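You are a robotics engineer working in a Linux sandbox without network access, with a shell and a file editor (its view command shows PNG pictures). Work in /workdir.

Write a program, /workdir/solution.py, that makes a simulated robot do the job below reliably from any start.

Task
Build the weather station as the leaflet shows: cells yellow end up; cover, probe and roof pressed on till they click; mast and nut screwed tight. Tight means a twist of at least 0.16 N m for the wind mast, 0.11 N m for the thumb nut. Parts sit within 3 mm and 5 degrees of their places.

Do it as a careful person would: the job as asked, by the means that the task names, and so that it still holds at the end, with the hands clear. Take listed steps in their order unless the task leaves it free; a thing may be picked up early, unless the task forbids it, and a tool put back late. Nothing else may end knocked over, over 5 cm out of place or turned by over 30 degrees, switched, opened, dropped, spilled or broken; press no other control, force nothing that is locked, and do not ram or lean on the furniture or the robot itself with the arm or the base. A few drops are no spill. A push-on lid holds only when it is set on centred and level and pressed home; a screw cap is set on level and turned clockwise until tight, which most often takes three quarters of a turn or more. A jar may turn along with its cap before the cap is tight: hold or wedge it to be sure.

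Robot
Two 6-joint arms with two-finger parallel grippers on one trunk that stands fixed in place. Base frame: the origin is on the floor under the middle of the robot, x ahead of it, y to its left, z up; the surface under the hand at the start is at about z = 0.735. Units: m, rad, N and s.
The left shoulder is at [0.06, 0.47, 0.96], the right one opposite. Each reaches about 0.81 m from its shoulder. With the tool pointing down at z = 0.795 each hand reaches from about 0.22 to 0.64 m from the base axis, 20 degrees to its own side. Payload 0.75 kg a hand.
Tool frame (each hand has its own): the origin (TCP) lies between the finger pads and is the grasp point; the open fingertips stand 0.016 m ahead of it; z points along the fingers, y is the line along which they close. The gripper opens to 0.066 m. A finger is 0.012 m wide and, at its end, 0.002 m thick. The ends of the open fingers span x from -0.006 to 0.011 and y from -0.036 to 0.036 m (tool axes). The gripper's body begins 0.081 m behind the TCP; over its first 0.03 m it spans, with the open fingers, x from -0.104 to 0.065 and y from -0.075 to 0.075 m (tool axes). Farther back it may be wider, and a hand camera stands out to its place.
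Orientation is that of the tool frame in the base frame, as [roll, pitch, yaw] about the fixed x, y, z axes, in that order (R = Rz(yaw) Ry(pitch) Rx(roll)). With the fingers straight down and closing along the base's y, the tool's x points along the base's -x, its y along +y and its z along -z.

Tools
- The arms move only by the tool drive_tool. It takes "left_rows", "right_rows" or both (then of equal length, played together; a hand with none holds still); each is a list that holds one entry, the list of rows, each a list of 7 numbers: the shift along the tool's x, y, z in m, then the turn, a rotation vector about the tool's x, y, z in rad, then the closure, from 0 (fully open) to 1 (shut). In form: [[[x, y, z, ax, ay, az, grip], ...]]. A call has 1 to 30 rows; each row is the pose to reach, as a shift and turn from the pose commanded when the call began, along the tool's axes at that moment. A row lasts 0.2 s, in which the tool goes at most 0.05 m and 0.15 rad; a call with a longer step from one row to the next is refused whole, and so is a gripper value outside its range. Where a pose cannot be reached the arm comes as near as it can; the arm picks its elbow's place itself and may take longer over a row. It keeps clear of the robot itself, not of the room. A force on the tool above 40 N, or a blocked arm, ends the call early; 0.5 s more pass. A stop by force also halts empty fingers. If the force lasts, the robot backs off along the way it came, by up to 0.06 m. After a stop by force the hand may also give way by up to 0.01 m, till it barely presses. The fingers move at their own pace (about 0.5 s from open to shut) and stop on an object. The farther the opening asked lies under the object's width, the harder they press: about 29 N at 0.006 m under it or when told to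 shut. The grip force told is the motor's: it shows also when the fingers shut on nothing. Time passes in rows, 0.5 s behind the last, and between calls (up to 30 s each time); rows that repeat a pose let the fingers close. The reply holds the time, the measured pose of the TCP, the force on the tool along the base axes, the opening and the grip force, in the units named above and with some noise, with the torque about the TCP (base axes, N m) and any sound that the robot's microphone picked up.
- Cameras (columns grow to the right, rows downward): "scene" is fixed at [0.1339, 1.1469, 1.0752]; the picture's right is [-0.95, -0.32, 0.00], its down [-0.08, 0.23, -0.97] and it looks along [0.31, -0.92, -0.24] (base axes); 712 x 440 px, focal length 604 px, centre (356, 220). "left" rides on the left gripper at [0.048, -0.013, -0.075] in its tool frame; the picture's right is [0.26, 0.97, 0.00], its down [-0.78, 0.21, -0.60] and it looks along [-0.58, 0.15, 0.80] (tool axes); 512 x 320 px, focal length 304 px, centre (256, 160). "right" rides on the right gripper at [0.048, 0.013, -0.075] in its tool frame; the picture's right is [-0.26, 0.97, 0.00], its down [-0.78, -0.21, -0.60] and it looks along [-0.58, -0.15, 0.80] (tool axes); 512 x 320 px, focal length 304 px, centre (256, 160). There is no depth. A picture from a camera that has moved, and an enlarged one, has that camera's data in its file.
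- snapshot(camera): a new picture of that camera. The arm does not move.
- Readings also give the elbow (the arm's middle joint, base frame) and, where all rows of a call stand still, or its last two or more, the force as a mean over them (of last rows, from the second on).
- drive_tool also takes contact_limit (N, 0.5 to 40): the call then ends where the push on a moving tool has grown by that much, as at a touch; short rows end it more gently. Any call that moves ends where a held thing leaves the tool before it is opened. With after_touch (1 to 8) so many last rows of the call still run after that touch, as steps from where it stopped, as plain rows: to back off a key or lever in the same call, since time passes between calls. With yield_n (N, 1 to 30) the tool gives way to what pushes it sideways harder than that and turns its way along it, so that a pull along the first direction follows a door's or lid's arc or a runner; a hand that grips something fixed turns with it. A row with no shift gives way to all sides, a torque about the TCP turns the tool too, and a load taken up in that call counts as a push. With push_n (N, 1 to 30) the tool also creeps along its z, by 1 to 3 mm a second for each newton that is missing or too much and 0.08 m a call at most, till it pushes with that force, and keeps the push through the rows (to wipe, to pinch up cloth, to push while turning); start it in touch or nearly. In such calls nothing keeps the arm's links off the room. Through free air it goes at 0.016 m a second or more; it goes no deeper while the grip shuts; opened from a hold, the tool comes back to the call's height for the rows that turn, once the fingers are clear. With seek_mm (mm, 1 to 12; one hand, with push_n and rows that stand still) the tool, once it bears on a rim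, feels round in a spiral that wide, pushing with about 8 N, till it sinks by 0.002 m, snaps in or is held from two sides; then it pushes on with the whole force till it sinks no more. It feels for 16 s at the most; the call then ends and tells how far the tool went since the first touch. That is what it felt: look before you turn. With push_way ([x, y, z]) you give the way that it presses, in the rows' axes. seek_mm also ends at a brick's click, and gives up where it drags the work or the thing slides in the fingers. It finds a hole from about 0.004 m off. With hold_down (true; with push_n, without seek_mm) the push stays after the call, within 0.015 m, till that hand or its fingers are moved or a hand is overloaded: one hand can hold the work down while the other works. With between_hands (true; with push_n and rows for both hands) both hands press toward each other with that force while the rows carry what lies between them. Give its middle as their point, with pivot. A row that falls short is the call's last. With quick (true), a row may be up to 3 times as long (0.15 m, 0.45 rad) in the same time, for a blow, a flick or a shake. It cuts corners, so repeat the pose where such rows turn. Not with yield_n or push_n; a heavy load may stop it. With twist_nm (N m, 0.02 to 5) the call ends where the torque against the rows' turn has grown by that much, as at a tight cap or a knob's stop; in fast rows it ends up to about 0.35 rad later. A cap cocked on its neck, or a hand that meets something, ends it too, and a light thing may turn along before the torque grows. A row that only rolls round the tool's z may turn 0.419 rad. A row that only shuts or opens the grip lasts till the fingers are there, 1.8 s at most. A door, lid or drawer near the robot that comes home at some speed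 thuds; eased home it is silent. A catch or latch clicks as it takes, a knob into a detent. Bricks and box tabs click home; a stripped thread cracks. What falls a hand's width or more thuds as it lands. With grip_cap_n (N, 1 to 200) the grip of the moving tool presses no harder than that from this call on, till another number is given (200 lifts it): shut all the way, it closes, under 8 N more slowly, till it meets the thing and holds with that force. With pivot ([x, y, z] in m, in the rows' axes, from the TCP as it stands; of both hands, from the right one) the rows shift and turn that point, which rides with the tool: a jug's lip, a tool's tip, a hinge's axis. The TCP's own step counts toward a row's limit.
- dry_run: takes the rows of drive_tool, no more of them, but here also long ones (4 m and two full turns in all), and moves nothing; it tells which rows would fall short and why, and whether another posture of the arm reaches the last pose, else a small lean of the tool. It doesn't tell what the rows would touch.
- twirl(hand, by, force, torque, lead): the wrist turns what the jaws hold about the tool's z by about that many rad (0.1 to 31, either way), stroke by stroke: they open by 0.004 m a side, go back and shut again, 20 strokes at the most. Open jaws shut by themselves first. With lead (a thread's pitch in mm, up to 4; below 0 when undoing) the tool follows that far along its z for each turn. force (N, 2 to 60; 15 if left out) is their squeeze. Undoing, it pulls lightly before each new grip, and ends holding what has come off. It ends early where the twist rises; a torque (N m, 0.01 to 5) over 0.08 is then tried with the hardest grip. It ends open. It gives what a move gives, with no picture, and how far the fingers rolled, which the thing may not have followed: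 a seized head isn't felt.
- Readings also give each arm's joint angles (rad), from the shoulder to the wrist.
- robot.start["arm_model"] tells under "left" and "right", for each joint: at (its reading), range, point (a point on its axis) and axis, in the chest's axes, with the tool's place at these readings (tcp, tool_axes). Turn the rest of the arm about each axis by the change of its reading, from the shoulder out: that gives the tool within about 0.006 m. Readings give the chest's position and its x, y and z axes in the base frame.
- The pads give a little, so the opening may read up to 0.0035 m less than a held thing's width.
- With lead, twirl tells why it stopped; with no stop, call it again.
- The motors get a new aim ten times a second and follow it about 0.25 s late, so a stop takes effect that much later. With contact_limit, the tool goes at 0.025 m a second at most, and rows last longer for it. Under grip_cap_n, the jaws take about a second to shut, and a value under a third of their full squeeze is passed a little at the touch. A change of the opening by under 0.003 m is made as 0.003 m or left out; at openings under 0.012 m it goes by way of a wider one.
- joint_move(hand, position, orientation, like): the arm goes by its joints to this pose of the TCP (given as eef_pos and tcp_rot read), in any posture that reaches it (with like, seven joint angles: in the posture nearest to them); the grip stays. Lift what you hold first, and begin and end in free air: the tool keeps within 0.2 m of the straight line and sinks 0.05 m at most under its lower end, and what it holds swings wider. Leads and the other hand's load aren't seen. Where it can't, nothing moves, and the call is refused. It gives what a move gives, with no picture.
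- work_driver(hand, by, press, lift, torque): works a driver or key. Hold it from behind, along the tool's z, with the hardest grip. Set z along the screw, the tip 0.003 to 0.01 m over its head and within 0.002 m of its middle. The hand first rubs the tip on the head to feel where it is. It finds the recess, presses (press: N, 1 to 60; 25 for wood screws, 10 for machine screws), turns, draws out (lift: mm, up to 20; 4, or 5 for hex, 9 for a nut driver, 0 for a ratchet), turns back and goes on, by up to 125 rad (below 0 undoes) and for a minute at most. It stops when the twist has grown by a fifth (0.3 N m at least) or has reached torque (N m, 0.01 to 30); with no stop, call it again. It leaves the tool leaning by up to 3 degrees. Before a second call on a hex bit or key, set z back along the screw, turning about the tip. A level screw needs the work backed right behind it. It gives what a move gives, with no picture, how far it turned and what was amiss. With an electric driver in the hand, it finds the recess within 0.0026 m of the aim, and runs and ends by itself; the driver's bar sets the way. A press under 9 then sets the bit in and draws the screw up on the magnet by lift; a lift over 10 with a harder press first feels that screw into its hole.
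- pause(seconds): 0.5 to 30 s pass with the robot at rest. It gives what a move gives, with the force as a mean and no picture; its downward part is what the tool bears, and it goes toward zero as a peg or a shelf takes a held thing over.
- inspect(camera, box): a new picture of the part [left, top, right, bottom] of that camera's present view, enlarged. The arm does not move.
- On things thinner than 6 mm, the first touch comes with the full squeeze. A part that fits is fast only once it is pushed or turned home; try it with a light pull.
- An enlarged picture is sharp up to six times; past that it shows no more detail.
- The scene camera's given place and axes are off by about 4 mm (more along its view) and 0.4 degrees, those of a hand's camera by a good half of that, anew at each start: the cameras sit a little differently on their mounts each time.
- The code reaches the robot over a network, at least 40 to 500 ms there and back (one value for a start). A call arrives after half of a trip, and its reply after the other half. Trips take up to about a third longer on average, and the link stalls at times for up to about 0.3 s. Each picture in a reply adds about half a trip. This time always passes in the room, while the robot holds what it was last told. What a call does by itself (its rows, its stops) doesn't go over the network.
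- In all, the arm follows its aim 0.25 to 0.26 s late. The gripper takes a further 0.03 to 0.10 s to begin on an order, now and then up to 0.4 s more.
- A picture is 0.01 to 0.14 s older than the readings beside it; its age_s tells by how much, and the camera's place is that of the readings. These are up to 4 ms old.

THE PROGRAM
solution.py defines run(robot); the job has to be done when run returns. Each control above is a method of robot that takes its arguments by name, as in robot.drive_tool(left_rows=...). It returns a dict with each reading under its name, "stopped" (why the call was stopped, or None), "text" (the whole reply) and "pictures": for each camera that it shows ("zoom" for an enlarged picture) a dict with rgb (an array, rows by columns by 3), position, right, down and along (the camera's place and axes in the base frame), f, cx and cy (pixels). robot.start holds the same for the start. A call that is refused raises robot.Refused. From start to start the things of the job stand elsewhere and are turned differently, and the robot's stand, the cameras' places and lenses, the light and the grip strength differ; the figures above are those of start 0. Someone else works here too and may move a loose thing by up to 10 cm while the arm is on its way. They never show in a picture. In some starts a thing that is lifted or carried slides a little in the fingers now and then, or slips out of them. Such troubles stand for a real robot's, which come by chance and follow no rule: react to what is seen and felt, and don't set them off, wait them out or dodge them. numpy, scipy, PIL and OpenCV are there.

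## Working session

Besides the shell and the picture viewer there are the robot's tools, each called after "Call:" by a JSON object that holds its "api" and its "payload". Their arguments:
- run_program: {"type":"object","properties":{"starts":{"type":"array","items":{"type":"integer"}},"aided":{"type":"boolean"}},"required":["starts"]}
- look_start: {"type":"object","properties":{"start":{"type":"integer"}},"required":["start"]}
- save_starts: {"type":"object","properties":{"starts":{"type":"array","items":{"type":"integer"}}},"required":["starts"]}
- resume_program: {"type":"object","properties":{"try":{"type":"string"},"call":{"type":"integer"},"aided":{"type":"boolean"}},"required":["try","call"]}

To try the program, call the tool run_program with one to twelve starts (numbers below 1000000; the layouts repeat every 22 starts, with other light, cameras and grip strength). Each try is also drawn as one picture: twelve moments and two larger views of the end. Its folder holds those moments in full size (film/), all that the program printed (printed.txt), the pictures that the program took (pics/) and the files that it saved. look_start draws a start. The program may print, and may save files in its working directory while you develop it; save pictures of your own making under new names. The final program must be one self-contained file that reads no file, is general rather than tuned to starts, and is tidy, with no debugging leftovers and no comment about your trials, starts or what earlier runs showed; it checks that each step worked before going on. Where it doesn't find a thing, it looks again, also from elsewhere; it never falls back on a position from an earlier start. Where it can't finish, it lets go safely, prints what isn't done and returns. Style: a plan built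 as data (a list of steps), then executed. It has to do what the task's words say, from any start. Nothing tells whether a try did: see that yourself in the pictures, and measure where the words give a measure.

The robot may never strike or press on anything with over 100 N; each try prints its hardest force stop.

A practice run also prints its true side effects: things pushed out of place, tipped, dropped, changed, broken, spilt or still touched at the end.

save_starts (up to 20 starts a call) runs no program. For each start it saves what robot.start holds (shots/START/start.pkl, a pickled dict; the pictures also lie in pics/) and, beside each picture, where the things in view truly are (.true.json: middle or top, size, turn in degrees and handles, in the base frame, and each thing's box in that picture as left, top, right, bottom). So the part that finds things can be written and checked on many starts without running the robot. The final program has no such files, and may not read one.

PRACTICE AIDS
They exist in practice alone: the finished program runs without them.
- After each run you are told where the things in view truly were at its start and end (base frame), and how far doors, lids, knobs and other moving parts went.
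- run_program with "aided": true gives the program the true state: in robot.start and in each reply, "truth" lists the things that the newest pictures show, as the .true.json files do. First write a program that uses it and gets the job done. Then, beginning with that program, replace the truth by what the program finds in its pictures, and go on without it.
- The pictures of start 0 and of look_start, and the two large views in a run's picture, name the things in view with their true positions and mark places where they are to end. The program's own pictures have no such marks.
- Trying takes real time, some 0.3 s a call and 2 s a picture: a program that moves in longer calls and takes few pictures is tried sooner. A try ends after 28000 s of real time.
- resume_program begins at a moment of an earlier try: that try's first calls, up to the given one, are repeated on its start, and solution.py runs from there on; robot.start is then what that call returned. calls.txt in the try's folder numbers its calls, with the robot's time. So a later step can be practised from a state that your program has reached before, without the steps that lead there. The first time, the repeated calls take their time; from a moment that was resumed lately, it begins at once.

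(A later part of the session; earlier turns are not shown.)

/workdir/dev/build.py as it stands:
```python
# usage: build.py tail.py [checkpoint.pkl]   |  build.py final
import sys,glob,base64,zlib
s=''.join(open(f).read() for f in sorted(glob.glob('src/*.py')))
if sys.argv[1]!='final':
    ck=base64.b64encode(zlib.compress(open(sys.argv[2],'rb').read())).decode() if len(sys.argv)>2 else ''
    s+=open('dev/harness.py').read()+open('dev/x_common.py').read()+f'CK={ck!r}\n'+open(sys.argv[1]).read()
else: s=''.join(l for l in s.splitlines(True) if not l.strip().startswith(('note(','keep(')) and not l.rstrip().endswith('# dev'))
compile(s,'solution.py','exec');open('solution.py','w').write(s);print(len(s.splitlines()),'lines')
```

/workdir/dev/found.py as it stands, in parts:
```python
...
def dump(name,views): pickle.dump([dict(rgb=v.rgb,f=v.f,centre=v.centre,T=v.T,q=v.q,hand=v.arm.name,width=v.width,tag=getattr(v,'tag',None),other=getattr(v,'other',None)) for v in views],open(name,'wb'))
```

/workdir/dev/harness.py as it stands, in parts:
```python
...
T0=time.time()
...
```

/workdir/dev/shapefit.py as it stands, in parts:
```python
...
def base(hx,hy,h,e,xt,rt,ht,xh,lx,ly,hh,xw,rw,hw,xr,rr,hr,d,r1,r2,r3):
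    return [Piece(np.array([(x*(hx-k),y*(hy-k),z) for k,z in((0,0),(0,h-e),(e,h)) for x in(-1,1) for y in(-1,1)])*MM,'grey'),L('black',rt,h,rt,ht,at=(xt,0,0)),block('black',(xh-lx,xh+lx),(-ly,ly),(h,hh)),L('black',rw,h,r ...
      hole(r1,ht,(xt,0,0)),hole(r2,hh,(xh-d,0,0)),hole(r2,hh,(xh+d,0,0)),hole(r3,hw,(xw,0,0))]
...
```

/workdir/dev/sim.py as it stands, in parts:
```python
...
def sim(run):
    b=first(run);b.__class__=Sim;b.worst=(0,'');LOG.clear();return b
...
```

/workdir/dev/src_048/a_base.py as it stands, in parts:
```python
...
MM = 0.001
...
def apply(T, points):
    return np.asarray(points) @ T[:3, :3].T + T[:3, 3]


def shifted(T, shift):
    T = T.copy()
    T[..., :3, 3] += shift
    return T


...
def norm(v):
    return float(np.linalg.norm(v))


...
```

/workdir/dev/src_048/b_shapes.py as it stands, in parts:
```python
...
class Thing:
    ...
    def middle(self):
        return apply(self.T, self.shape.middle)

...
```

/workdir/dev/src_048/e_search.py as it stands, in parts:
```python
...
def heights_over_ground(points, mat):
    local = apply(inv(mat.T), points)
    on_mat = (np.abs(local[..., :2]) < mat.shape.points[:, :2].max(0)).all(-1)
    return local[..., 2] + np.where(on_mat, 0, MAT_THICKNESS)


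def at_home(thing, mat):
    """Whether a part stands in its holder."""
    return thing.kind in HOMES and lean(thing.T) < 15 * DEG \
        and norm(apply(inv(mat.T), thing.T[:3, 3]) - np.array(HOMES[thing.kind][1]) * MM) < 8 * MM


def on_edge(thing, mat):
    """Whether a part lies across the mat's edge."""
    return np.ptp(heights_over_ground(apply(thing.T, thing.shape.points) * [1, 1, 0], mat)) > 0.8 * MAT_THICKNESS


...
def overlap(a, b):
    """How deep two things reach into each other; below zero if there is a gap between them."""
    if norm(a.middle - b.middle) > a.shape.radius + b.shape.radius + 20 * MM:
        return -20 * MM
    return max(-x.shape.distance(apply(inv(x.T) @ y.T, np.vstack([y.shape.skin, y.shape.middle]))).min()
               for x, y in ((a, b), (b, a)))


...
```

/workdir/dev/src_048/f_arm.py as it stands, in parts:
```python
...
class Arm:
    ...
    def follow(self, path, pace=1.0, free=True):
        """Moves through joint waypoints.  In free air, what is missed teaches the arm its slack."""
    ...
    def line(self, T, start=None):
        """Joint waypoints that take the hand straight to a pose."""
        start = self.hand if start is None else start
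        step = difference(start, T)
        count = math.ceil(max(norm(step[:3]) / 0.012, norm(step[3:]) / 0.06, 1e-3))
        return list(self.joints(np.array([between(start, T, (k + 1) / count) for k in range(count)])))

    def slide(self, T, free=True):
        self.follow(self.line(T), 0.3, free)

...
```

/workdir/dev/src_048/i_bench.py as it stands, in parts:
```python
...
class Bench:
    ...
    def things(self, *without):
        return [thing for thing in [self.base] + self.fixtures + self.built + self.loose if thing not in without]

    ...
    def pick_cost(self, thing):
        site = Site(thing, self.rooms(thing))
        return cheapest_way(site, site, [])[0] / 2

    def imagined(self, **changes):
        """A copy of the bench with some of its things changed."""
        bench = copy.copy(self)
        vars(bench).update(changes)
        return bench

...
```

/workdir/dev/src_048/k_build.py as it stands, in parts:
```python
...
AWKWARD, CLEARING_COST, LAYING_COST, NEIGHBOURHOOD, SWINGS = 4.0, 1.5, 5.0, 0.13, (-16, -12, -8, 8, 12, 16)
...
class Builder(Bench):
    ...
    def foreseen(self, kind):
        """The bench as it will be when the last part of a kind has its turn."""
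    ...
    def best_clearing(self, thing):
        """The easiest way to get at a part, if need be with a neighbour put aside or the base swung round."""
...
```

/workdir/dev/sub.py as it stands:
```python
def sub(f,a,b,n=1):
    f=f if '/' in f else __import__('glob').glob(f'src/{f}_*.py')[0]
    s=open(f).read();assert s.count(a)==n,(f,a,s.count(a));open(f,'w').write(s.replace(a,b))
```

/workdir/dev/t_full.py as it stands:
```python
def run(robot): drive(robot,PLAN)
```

```bash
cd /workdir && export OMP_NUM_THREADS=1 OPENBLAS_NUM_THREADS=1 && cat > dev/e50.py <<'E'
# sample mover acts, keep the benches on which no clearing is found
exec(open('dev/sim.py').read())
rng=np.random.default_rng(int(sys.argv[1]));out=[];n=0
for run in sys.argv[3:]:
    b=sim(run);b0=copy.copy(b);T0={id(t):t.T for t in b.loose};all_=list(b.loose)
    early=[t for t in b.loose if b.foreseen(t.kind).pick_cost(t)>AWKWARD]
    for _ in range(int(sys.argv[2])):
        for t in all_: t.T=T0[id(t)]
        t=rng.choice([t for t in all_ if not at_home(t,b.mat)])
        if t in early: f=b.imagined()
        else:
            f=b.foreseen(t.kind)
            f.loose=[u for u in f.loose if u not in early and u is not t]+[t]
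        P=t.T
        for _ in range(200):
            a=rng.uniform(0,7);t.T=shifted(P,rng.uniform(.05,.1)*np.array([math.cos(a),math.sin(a),0]))
            t.T[2,3]-=heights_over_ground(apply(t.T,t.shape.points),b.mat).min()
            if not on_edge(t,b.mat) and all(overlap(t,o)<-10*MM for o in f.things(t)):break
        else: continue
        n+=1;c=f.pick_cost(t);r=min(norm((t.middle-a.shoulder)[:2]) for a in b.arms)
        if c==math.inf:
            w=f.best_clearing(t)
            print(run,t.kind,P[:2,3].round(3),'->',t.middle[:2].round(3),f'r={r:.3f} base',b.base.T[:2,3].round(2),'STUCK' if w.cost==math.inf else f'cleared {w.cost:.1f} {[u.kind for u in w.blockers]} {w.socket}',flush=True)
            if w.cost==math.inf: out.append((run,[(u.kind,u.T.copy()) for u in f.built],[(u.kind,u.T.copy()) for u in f.loose if u is not t],(t.kind,t.T.copy())))
print('acts',n,'stuck',len(out));pickle.dump(out,open(f'dev/stuck{sys.argv[1]}.pkl','wb'))
E
(timeout 570 python3 dev/e50.py 1 25 047_start88 044_start67 044_start68 044_start69 046_start70 046_start71 044_start72 044_start73 046_start74 044_start75 > /tmp/s1.txt 2>&1 & timeout 570 python3 dev/e50.py 2 25 046_start76 046_start77 044_start78 046_start79 047_start102 044_start81 044_start82 044_start83 044_start84 046_start85 > /tmp/s2.txt 2>&1; wait); cut -c1-160 /tmp/s1.txt /tmp/s2.txt
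```

```text
044_start67 ring [ 0.57 -0.08] -> [ 0.62 -0.05] r=0.703 base [0.54 0.1 ] STUCK
044_start67 ring [ 0.57 -0.08] -> [ 0.63 -0.04] r=0.715 base [0.54 0.1 ] STUCK
046_start70 vane [0.64 0.07] -> [0.67 0.01] r=0.767 base [0.54 0.05] STUCK
046_start71 vane [ 0.64 -0.07] -> [ 0.63 -0.01] r=0.729 base [ 0.54 -0.05] cleared 6.7 ['louvre'] rain socket
046_start71 vane [ 0.64 -0.07] -> [0.65 0.01] r=0.748 base [ 0.54 -0.05] STUCK
046_start74 louvre [0.69 0.38] -> [0.79 0.35] r=0.736 base [0.54 0.05] STUCK
046_start74 vane [0.64 0.03] -> [ 0.68 -0.01] r=0.767 base [0.54 0.05] STUCK
044_start75 louvre [0.63 0.07] -> [0.63 0.01] r=0.727 base [0.54 0.1 ] STUCK
044_start75 rotor [ 0.68 -0.25] -> [ 0.78 -0.24] r=0.760 base [0.54 0.1 ] STUCK
acts 250 stuck 8
046_start76 louvre [0.64 0.14] -> [0.64 0.04] r=0.720 base [0.54 0.05] cleared 6.1 ['tube'] temp socket
046_start76 louvre [0.64 0.14] -> [0.64 0.07] r=0.701 base [0.54 0.05] cleared 4.5 ['tube'] temp socket
046_start77 cover [0.71 0.4 ] -> [0.82 0.43] r=0.758 base [0.59 0.05] STUCK
046_start77 cover [0.71 0.4 ] -> [0.78 0.46] r=0.715 base [0.59 0.05] STUCK
046_start79 louvre [0.64 0.19] -> [0.62 0.13] r=0.658 base [0.54 0.1 ] STUCK
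046_start79 louvre [0.64 0.19] -> [0.64 0.14] r=0.670 base [0.54 0.1 ] STUCK
046_start79 louvre [0.64 0.19] -> [0.67 0.1 ] r=0.708 base [0.54 0.1 ] STUCK
046_start79 louvre [0.64 0.19] -> [0.65 0.09] r=0.699 base [0.54 0.1 ] STUCK
046_start79 louvre [0.64 0.19] -> [0.65 0.13] r=0.685 base [0.54 0.1 ] STUCK
047_start102 cover [0.68 0.26] -> [0.8  0.29] r=0.759 base [ 0.54 -0.05] STUCK
044_start81 louvre [0.75 0.47] -> [0.8  0.53] r=0.741 base [0.59 0.05] STUCK
044_start82 cover [0.71 0.47] -> [0.82 0.47] r=0.756 base [0.59 0.  ] STUCK
044_start82 rotor [ 0.74 -0.4 ] -> [ 0.82 -0.34] r=0.775 base [0.59 0.  ] STUCK
acts 250 stuck 11
```

```bash
cd /workdir && sed -n 140,280p src/f_arm.py; grep -n "\[296\]" runs/048_start119/log.txt | cut -c1-1500; sed -n 292,300p runs/048_start119/calls.txt | cut -c1-400; grep -B6 "TROUBLE" runs/046_start74/log.txt | grep -vE "swoop|  low|trials" | cut -c1-200 | head -30
```

```text
            self.bias = np.clip(self.bias + miss * [0.6, 0.6, 0.5, 0.4, 0.4, 0.4], -0.035, 0.035)

    def line(self, T, start=None):
        """Joint waypoints that take the hand straight to a pose."""
        start = self.hand if start is None else start
        step = difference(start, T)
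        count = math.ceil(max(norm(step[:3]) / 0.012, norm(step[3:]) / 0.06, 1e-3))
        return list(self.joints(np.array([between(start, T, (k + 1) / count) for k in range(count)])))

    def slide(self, T, free=True):
        self.follow(self.line(T), 0.3, free)

    def rebase(self):
        """Commands an absolute pose, so that the rows that follow start from a known aim."""
        aim = forward(self.shoulder, self.motors(self.read) + self.slack(self.q)[0])
        mirror = np.where([1, 0, 0, 1, 0, 1], -self.side, 1)
        self.take(self.robot.joint_move(
            hand=self.name, position=aim[:3, 3].tolist(), like=np.insert(self.q * mirror, 2, 0).tolist(),
            orientation=Rotation.from_matrix(aim[:3, :3]).as_euler("xyz").tolist()))
        self.aim, self.bias, self.drift = aim, np.zeros(6), 0

    def swoop(self, T, point):
        """Comes down on a pose with each joint turning one way; returns how far a point of the hand is off."""
        end, above = (self.joints(shifted(T, up * UP)) for up in (0, SWOOP))
        way = np.where(end - above > [0, -0.004, 0, 0, 0, 0], 1, -1)  # a shoulder that hardly turns comes from above
        start = end - way * np.maximum(np.abs(above - end), LEAST_TURN)
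        self.follow(self.line(shifted(T, SWOOP * UP))[:-1] + [start, end], 0.15)
        note("    swoop", mm(apply(self.hand, point) - apply(T, point)), mm(self.bias))
        return apply(self.hand, point) - apply(T, point)

    def orbit(self, T, centre, angle, free=False):
        """Takes the hand round a vertical axis, to the pose T turned by this angle."""
        now = rotvec(self.hand[:3, :3] @ T[:3, :3].T)[2]
        angles = np.linspace(now, angle, 1 + math.ceil(abs(angle - now) / (0.85 * ROW_TURN)))[1:]
        self.follow([self.joints(turned(T, a * UP, centre)) for a in angles], free=free)

    def settle(self, T, point, tolerance, tries=7):
        """Comes down on a pose until a point of the hand is within a tolerance (x, y, z); tells whether it is."""
        self.swoop(shifted(T, 6 * MM * UP), point)
        for leniency in np.linspace(1, 2, tries):
            miss = self.swoop(T, point)
            if miss[2] > 5 * MM or norm(miss) > 10 * MM:
                break
            if norm(miss / tolerance) < leniency:
                return True
        return False

    def pressing(self, q, point):
        """The lead of each joint's aim that makes a point of the hand press down with one newton."""
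        heights = [apply(forward(self.shoulder, q + d), point)[2] for d in np.vstack([1e-4 * np.eye(6), np.zeros(6)])]
        return (heights[6] - np.array(heights[:6])) / 1e-4 / STIFFNESS

    def descent(self, point, floor):
        """Goes on straight down step by step, the shorter the nearer a point of the hand is to the floor's height.

        What resists is met with a growing push on that point.  Yields each step's reply and the push that was in vain.
        """
        height = lambda: apply(self.hand, point)[2]
        top, lead = self.hand, self.motors(self.aim) - self.q
        start, force = height(), 0.0
        while True:
            before = height()
            stride = np.clip(min(start - before - 3 * MM, before - floor - 3 * MM), 2 * MM, 2 * MM if force else 7 * MM)
            q = self.joints(shifted(top, (before - stride - start) * UP))
            aim = forward(self.shoulder, q + lead + force * self.pressing(q, point))
            reply = self.play([between(self.aim, aim, 0.5), aim, aim, aim])
            headway = before - height()
            note("    low", mm(apply(self.hand, point) - apply(top, point))[:2], mm(height() - floor), "f", force, "F", self.force @ rot_z(q[0]))
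            stuck = headway < 0.5 * MM
            yield reply, (force + STRIDE_PUSH) * stuck
            if stuck:
                force = min(1.25 * force + 1.2, force + 3)
            elif force:
                force = max(force - SPRING * (headway - stride), 0.0)

    def drag(self, T, tolerance):
        """Draws what the fingers grip along against its friction, until the hand is at a pose or past it."""
        way, lead = difference(self.hand, T)[:3], np.zeros(3)
        for _ in range(20):
            self.slide(shifted(T, lead), free=False)
            miss = difference(self.hand, T)[:3] * [1, 1, 0]
            note("  drag", d6(self.hand, T), mm(lead), self.force, mm(self.width))
            if norm(miss) < tolerance or miss @ way < 0:
                break
            lead = np.clip(lead + 0.7 * miss + MM * unit(miss), -0.03, 0.03)
        self.ease()

    def ease(self):
        """Takes all push out of the arm."""
        aim = forward(self.shoulder, self.q + self.slack(self.q)[0] + self.bias - self.errors[:6])
        self.play([between(self.aim, aim, share) for share in (0.3, 0.6, 1, 1)])

    def open_to(self, width):
        self.closure = float(np.clip(1 - width / FULL_OPENING, 0, 1))
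        self.play([self.aim] * 2)

    @property
    def grips(self):
        """Whether the fingers stand as wide as the part that they are meant to hold."""
        return -5 < self.width / MM - self.engaged.style.span < 3

    def let_go(self):
        """Opens the fingers, and draws the hand clear."""
        hold, self.engaged = self.engaged, None
        self.hold(None)
        self.open_to(hold.style.opening)
        self.slide(self.hand @ pose(hold.away))

    # Looking

    def camera_at(self, q, errors):
        hand = self.stand_at(errors) @ forward(self.shoulder, q + errors[:6])
        return hand @ pose(errors[6:9], rot(errors[9:12])) @ self.mount

    @property
    def true_mount(self):
        return pose(self.errors[6:9], rot(self.errors[9:12])) @ self.mount

    def look(self, middle=None, radius=None):
        """A new picture; if a ball is given, enlarged to show that ball."""
        if middle is None:
            reply = self.robot.snapshot(camera=self.name)
        else:
            x, y, z = apply(inv(self.hand @ self.true_mount), middle)
            half = np.clip(radius / max(z, 0.02) * self.lens / self.frame[1], 1 / 12, 1 / 2) * self.frame
            centre = np.clip(np.array([x, y]) / max(z, 0.02) * self.lens + self.frame / 2, half, self.frame - half)
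            box = [int(round(edge)) for edge in np.r_[centre - half, centre + half]]
            reply = self.robot.inspect(camera=self.name, box=box)
        picture = reply["pictures"][self.name if middle is None else "zoom"]
        q = self.motors(camera_pose(picture) @ inv(self.given_mount))
        view = View(picture["rgb"], picture["f"], (picture["cx"], picture["cy"]), np.eye(4), self, q)
        self.finish(view)
        return view

    def finish(self, view):
        """Gives a view its calibrated pose and colours, and masks the hand's own fingers."""
        view.T = self.true_mount
        own = [piece.points for piece in hand_shape(round(self.width / MM)).solids[:4]]
        view.free = ~view.cover(own, 3 * view.f / self.lens)
        view.T, view.gain = self.camera_at(view.q, self.errors), self.gain
33:  [296] {} stopped in row 7 (left hand): the force on the tool passed its limit at 40 N (the readings are from after the stop); the commanded pose is now the measured one stopped in row 7 (left hand): the force on the tool passed its limit at 40 N (the readings are from after the stop); the commanded pose is now the measured one
292 607.3 s snapshot
293 610.8 s drive_tool
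294 614.0 s drive_tool
295 615.3 s drive_tool
296 617.3 s drive_tool
297 618.9 s drive_tool
298 620.0 s drive_tool
299 622.0 s drive_tool
300 626.1 s drive_tool
pre (0.9818181818181818, 54) 0.82 [-0.4  0.2 -0. ]mm [-0.  -0.1 -0.1]deg
  [227] {} stopped in row 7 (left hand): the force on the tool passed its limit at 40 N (the readings are from after the stop); the commanded pose is now the measured one stopped in row 7 (left hand):
TROUBLE cell the left arm fell short: stopped in row 7 (left hand): the force on the tool passed its limit at 40 N (the readings are from after the stop); the commanded pose is now the measured one
--
check cell 0.74 [-0.  -0.2  0.3] 0.24
== checkpoint 512 done cell real=1228 cpu=122 sim=996
#### step 2 cover
examine cover [0.83 0.83 0.82 0.82 0.83 0.82] [-0.  -1.  -0.1]mm [ 2.2 -0.3  0.2]deg [587.5 511.9 755.7] 100.75
hold left 73.00 Style(tilt=1.2740903539558606, roll=0, span=46.6, low=35.5, azimuth=90, along=None, endwise=False) 2.47 direct
pre (0.012987012987012988, 1) 0.00 [ 0.   0.1 -0. ]mm [-0.  0. -0.]deg
TROUBLE cover the cover is not where it was
```

```bash
cd /workdir && for r in 046_start70 046_start74 044_start75 046_start97 047_start96 048_start92 048_start118; do echo == $r; grep -A7 "^swing" runs/$r/log.txt | grep -E "^swing|drag" | cut -c1-140; done; grep -n "motion" dev/harness.py
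```

```text
== 046_start70
swing temp socket left 10.00 0.12 [-20.7  -1.4   0. ]mm [-0. -0.  8.]deg
  drag [-6.8 -4.9  1.8]mm [-0.1  0.4  0.1]deg [0. 0. 0.] [18.8 -8.3 -6.3] 29.00
  drag [-4.2 -4.8  1.6]mm [-0.2  0.2 -0.5]deg [-5.5 -4.   0. ] [17.  -6.8 -8.1] 29.00
  drag [-2.5 -4.4  1.6]mm [-0.2  0.1 -0.8]deg [-9.1 -8.1  0. ] [14.1 -4.4 -6.7] 29.00
swing temp socket left 10.00 0.10 [20.7  5.8 -0.1]mm [-0.  -0.  -9.7]deg
  drag [11.3 11.2  1.7]mm [-0.5 -0.8  2. ]deg [0. 0. 0.] [-20.2  11.    7.6] 27.50
  drag [ 8.9 11.1  1.8]mm [-0.5 -1.1  2.6]deg [8.6 8.5 0. ] [-14.7   3.8   9.7] 27.50
  drag [ 6.6 10.9  1.7]mm [-0.4 -0.9  3.3]deg [15.4 17.1  0. ] [-21.5   4.9   7.3] 27.50
swing temp socket left 10.00 0.12 [-5.4 -8.3  0. ]mm [-0.   0.  -1.9]deg
  drag [-1.8 -8.   0. ]mm [-0.6 -0.4 -0.5]deg [0. 0. 0.] [-20.2  15.4   5.8] 28.80
  drag [-3.4 -7.4  0.6]mm [-1.  -0.3 -0.1]deg [-1.5 -6.5  0. ] [-24.9  20.2   9.6] 28.50
  drag [-3.5 -7.2  0.5]mm [-1.4 -0.5 -0.2]deg [ -4.3 -12.6   0. ] [-20.7  19.5   8.3] 28.80
== 046_start74
swing temp socket left 10.00 0.13 [-40.9  -5.9   0. ]mm [-0.  0. 16.]deg
  drag [-13.8 -12.3  -0. ]mm [-0.2  0.6 -0.4]deg [0. 0. 0.] [17.8 -8.4 -4.8] 29.20
  drag [ -7.  -10.9  -0. ]mm [-0.4  0.3 -2.2]deg [-10.4  -9.3   0. ] [17.1 -3.4 -4.5] 29.40
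  drag [ 6.   1.6 -0.7]mm [-0.7 -0.3 -1.9]deg [-15.9 -17.7   0. ] [-4.8 10.2 -4. ] 29.00
swing temp socket left 10.00 0.10 [42.   8.6  0. ]mm [  0.   -0.  -18.9]deg
swing temp socket left 10.00 0.10 [38.9  9.9 -0. ]mm [  0.    0.  -18.2]deg
  drag [18.2 16.6  1.3]mm [-0.  -1.   1.2]deg [0. 0. 0.] [-25.2  11.3   9.2] 27.50
  drag [ 8.4 15.3  1.4]mm [-0.3 -1.   3.2]deg [13.5 12.3  0. ] [-14.4   0.6   9.1] 27.50
  drag [-6.1 -1.9  0.1]mm [-0.1 -0.1  3.1]deg [19.8 23.9  0. ] [-4.  -3.7 -5.7] 27.50
== 044_start75
swing temp socket left 10.00 0.08 [-40.9  -5.9   0. ]mm [ 0. -0. 16.]deg
  drag [-4.6 -7.8  2.5]mm [-0.3 -0.1 -0.1]deg [0. 0. 0.] [ 6.2  0.  -2.1] 28.60
  drag [-3.7 -7.2  2.4]mm [-0.3 -0.2 -0.3]deg [-3.7 -6.3  0. ] [-0.2  5.5 -0.6] 28.60
  drag [ 1.9 -0.4  2.4]mm [-0.6 -0.2 -1.2]deg [ -6.7 -12.3   0. ] [-3.7  9.  -0.4] 28.60
swing temp socket left 10.00 0.08 [37.6  4.9 -0.1]mm [  0.    0.  -16.1]deg
  drag [12.8 12.7  0.9]mm [-0.3 -1.1  1. ]deg [0. 0. 0.] [-25.7  10.8   9.2] 27.60
  drag [ 9.2 12.3  1. ]mm [-0.2 -1.3  1.9]deg [9.7 9.6 0. ] [-16.6   2.   10.6] 27.60
  drag [ 2.8 10.6  0.7]mm [ 0.  -1.1  3.3]deg [16.7 19.   0. ] [-13.4  -1.6   8.6] 27.60
  drag [ 3.1 10.5  0.7]mm [ 0.3 -0.9  3.3]deg [19.  27.4  0. ] [-7.1 -7.1 -2.7] 27.60
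== 046_start97
swing temp socket left 10.00 0.08 [-40.9  -5.9   0. ]mm [ 0. -0. 16.]deg
  drag [-10.9 -11.    1.5]mm [-0.3  0.4 -0.5]deg [0. 0. 0.] [16.2 -5.5 -4.1] 29.10
  drag [-5.6 -9.9  1.4]mm [-0.4  0.1 -1.9]deg [-8.3 -8.4  0. ] [13.6 -1.9 -7. ] 29.10
  drag [-4.4 -9.   1.6]mm [-0.8  0.3 -2.2]deg [-12.7 -16.2   0. ] [ 9.6  4.2 -3. ] 29.30
  drag [7.5 5.4 1. ]mm [-0.9  0.1 -2. ]deg [-16.2 -23.4   0. ] [ 1.5  5.8 -7.5] 29.00
swing temp socket left 10.00 0.08 [41.7  8.6  0.1]mm [  0.    0.  -18.6]deg
  drag [12.2 13.4  1.9]mm [-0.3 -0.5  1.3]deg [0. 0. 0.] [-21.2   7.8   3.7] 27.50
  drag [ 3.5 11.4  1.7]mm [-0.1 -0.5  2.9]deg [ 9.2 10.1  0. ] [-16.2   3.    3.6] 27.50
  drag [ 3.8 11.1  1.5]mm [0.3 0.1 2.8]deg [12. 19.  0.] [ 14.1 -18.9  -7.2] 27.50
  drag [-4.8 -7.9  1. ]mm [-0.1  0.1  2.8]deg [14.9 27.7  0. ] [ 0.2 -4.8 -9.9] 27.80
swing temp socket left 10.00 0.08 [ -2.6 -12.5   0. ]mm [-0.  0. -3.]deg
  drag [  2.3 -11.6   1.2]mm [-1.  -1.1 -1. ]deg [0. 0. 0.] [-25.5  17.   11.1] 28.60
  drag [-2.8 -9.4  2.1]mm [-1.4 -1.2 -0.3]deg [ 1.8 -9.1  0. ] [-19.4  16.2   9.1] 28.60
  drag [-4.6 -8.4  2.3]mm [-1.6 -1.  -0.1]deg [ -0.4 -16.6   0. ] [-22.3  20.   10. ] 28.60
  drag [-4.9 -8.1  2.3]mm [-1.8 -1.  -0.1]deg [ -4.1 -23.4   0. ] [-18.8  20.8  10.1] 28.60
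== 047_start96
swing temp socket left 10.00 0.13 [-40.9  -5.8   0. ]mm [-0.  0. 16.]deg
  drag [-8.4 -9.8  2.3]mm [-0.6  0.1 -0.8]deg [0. 0. 0.] [16.8 -8.9 -7.2] 29.20
  drag [-8.  -9.7  2.3]mm [-0.6  0.3 -0.8]deg [-6.5 -7.6  0. ] [18.1 -7.2 -6.3] 29.20
  drag [ 0.1 -4.4  1.9]mm [-0.9 -0.  -2.4]deg [-12.7 -15.2   0. ] [ 7.7  2.  -4. ] 29.20
  drag [-0.1 -4.2  2.1]mm [-1.2 -0.3 -2.5]deg [-12.6 -19.3   0. ] [-18.6  23.6   8.7] 29.20
swing temp socket left 10.00 0.10 [36.4  3.4 -0.1]mm [  0.    0.  -15.5]deg
  drag [14.5 11.4  2. ]mm [-0.4 -1.   1.2]deg [0. 0. 0.] [-25.   12.4   7.5] 27.60
  drag [ 7.5 10.5  2.1]mm [-0.5 -1.1  2.8]deg [10.9  8.6  0. ] [-24.6  10.5   6.8] 27.60
  drag [ 5.3 10.3  1.9]mm [-0.4 -0.9  3.3]deg [16.7 16.8  0. ] [-22.3   6.6   5.6] 27.60
== 048_start92
swing temp socket left 10.00 0.12 [-20.7  -1.4   0. ]mm [ 0. -0.  8.]deg
  drag [-6.7 -5.6  0.6]mm [-0.   0.6  0.3]deg [0. 0. 0.] [ 19.9 -11.1  -5.6] 29.00
  drag [-3.2 -5.2  0.4]mm [-0.3  0.6 -0.4]deg [-5.5 -4.6  0. ] [17.9 -9.  -7.2] 29.00
  drag [-2.  -4.7  0.5]mm [-0.3  0.4 -0.7]deg [-8.3 -9.1  0. ] [ 0.6  4.8 -7.2] 29.00
swing temp socket left 10.00 0.10 [20.7  5.4  0.1]mm [ 0.  -0.  -9.5]deg
  drag [11.9  9.5  2.3]mm [-0.5 -0.8  2.2]deg [0. 0. 0.] [-23.8  11.7   5.9] 27.50
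  drag [5.3 9.6 2.4]mm [-0.7 -1.   3.6]deg [9.1 7.3 0. ] [-4.6 -1.2  6.8] 27.50
  drag [5.3 9.4 2.2]mm [-0.4 -0.4  3.6]deg [13.3 14.9  0. ] [ 12.4 -16.5  -4.6] 27.50
swing temp socket left 10.00 0.12 [-4.7 -6.7  0.1]mm [ 0.  -0.  -1.8]deg
  drag [-1.1 -6.4  0.5]mm [-0.2 -0.2 -1.2]deg [0. 0. 0.] [-19.5  14.7   5.7] 28.80
  drag [-2.  -6.3  0.5]mm [-0.7 -0.7 -1.1]deg [-0.9 -5.5  0. ] [-19.2  15.5   8.8] 28.80
  drag [-2.4 -6.1  0.6]mm [-0.9 -0.9 -0.9]deg [ -2.6 -10.9   0. ] [-25.3  21.4  10.9] 28.80
  drag [-4.  -5.2  0.4]mm [-1.2 -1.  -0.7]deg [ -4.6 -16.1   0. ] [-15.   15.    8.9] 28.80
== 048_start118
swing temp socket left 10.00 0.13 [-40.9  -5.8   0. ]mm [ 0. -0. 16.]deg
  drag [ -9.8 -11.2   1.5]mm [-0.3  0.2 -0.2]deg [0. 0. 0.] [18.7 -9.3 -7.2] 29.10
  drag [-6.3 -9.6  1.3]mm [-0.7  0.1 -1.1]deg [-7.5 -8.6  0. ] [15.8 -4.7 -5.4] 29.10
  drag [ 2.6 -0.4  1. ]mm [-0.6 -0.2 -1.8]deg [-12.5 -16.1   0. ] [-3.8  9.2 -6. ] 28.80
swing temp socket left 10.00 0.10 [39.1  5.  -0.1]mm [  0.    0.  -16.9]deg
  drag [16.  12.6  2.4]mm [-0.4 -1.1  1.4]deg [0. 0. 0.] [-22.8  10.8   6.5] 27.60
  drag [ 8.5 11.5  2.4]mm [-0.5 -1.3  3. ]deg [12.   9.4  0. ] [-25.4  10.3   7. ] 27.60
  drag [ 7.4 11.3  2.1]mm [-0.2 -1.5  3. ]deg [18.6 18.3  0. ] [-22.3   5.1   8.9] 27.60
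  drag [-0.1  8.5  2.1]mm [ 0.2 -0.9  4.3]deg [24.3 27.1  0. ] [-22.8   5.3   3.3] 27.60
69:    with open('motion.pkl','ab') as f:pickle.dump((PX.n,self.name,self.shoulder,self.aim,self.read,self.force,self.torque,self.width),f)
```

```bash
cd /workdir && cat > /tmp/p.py <<'E'
exec(open('dev/sub.py').read())
sub('f','self.slide(shifted(T, lead), free=False)','self.follow(self.line(shifted(T, lead)), 0.1, free=False)')
E
python3 /tmp/p.py; grep -n "slide(" src/*.py | cut -c1-150
```

```text
src/f_arm.py:149:    def slide(self, T, free=True):
src/f_arm.py:246:        self.slide(self.hand @ pose(hold.away))
src/k_build.py:221:        arm.slide(shifted(arm.hand, UP * rise))
src/k_build.py:373:        arm.slide(shifted(arm.hand, UP * max(step.travel * MM + HOVER - self.offset(step, arm.load)[2], 3 * MM)))
src/k_build.py:519:                arm.slide(shifted(arm.hand, LIFT * UP))
```

```bash
cd /workdir && cat > /tmp/p.py <<'E'
exec(open('dev/sub.py').read())
sub('f','''    def slide(self, T, free=True):
        self.follow(self.line(T), 0.3, free)''','''    def slide(self, T):
        self.follow(self.line(T), 0.3)''')
E
python3 /tmp/p.py; rm -rf dev/src_049; cp -r src dev/src_049; python3 dev/build.py dev/t_full.py; df -h /workdir | tail -1
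```

```text
2693 lines
/dev/vda        252G   15G   67G  18% /
```

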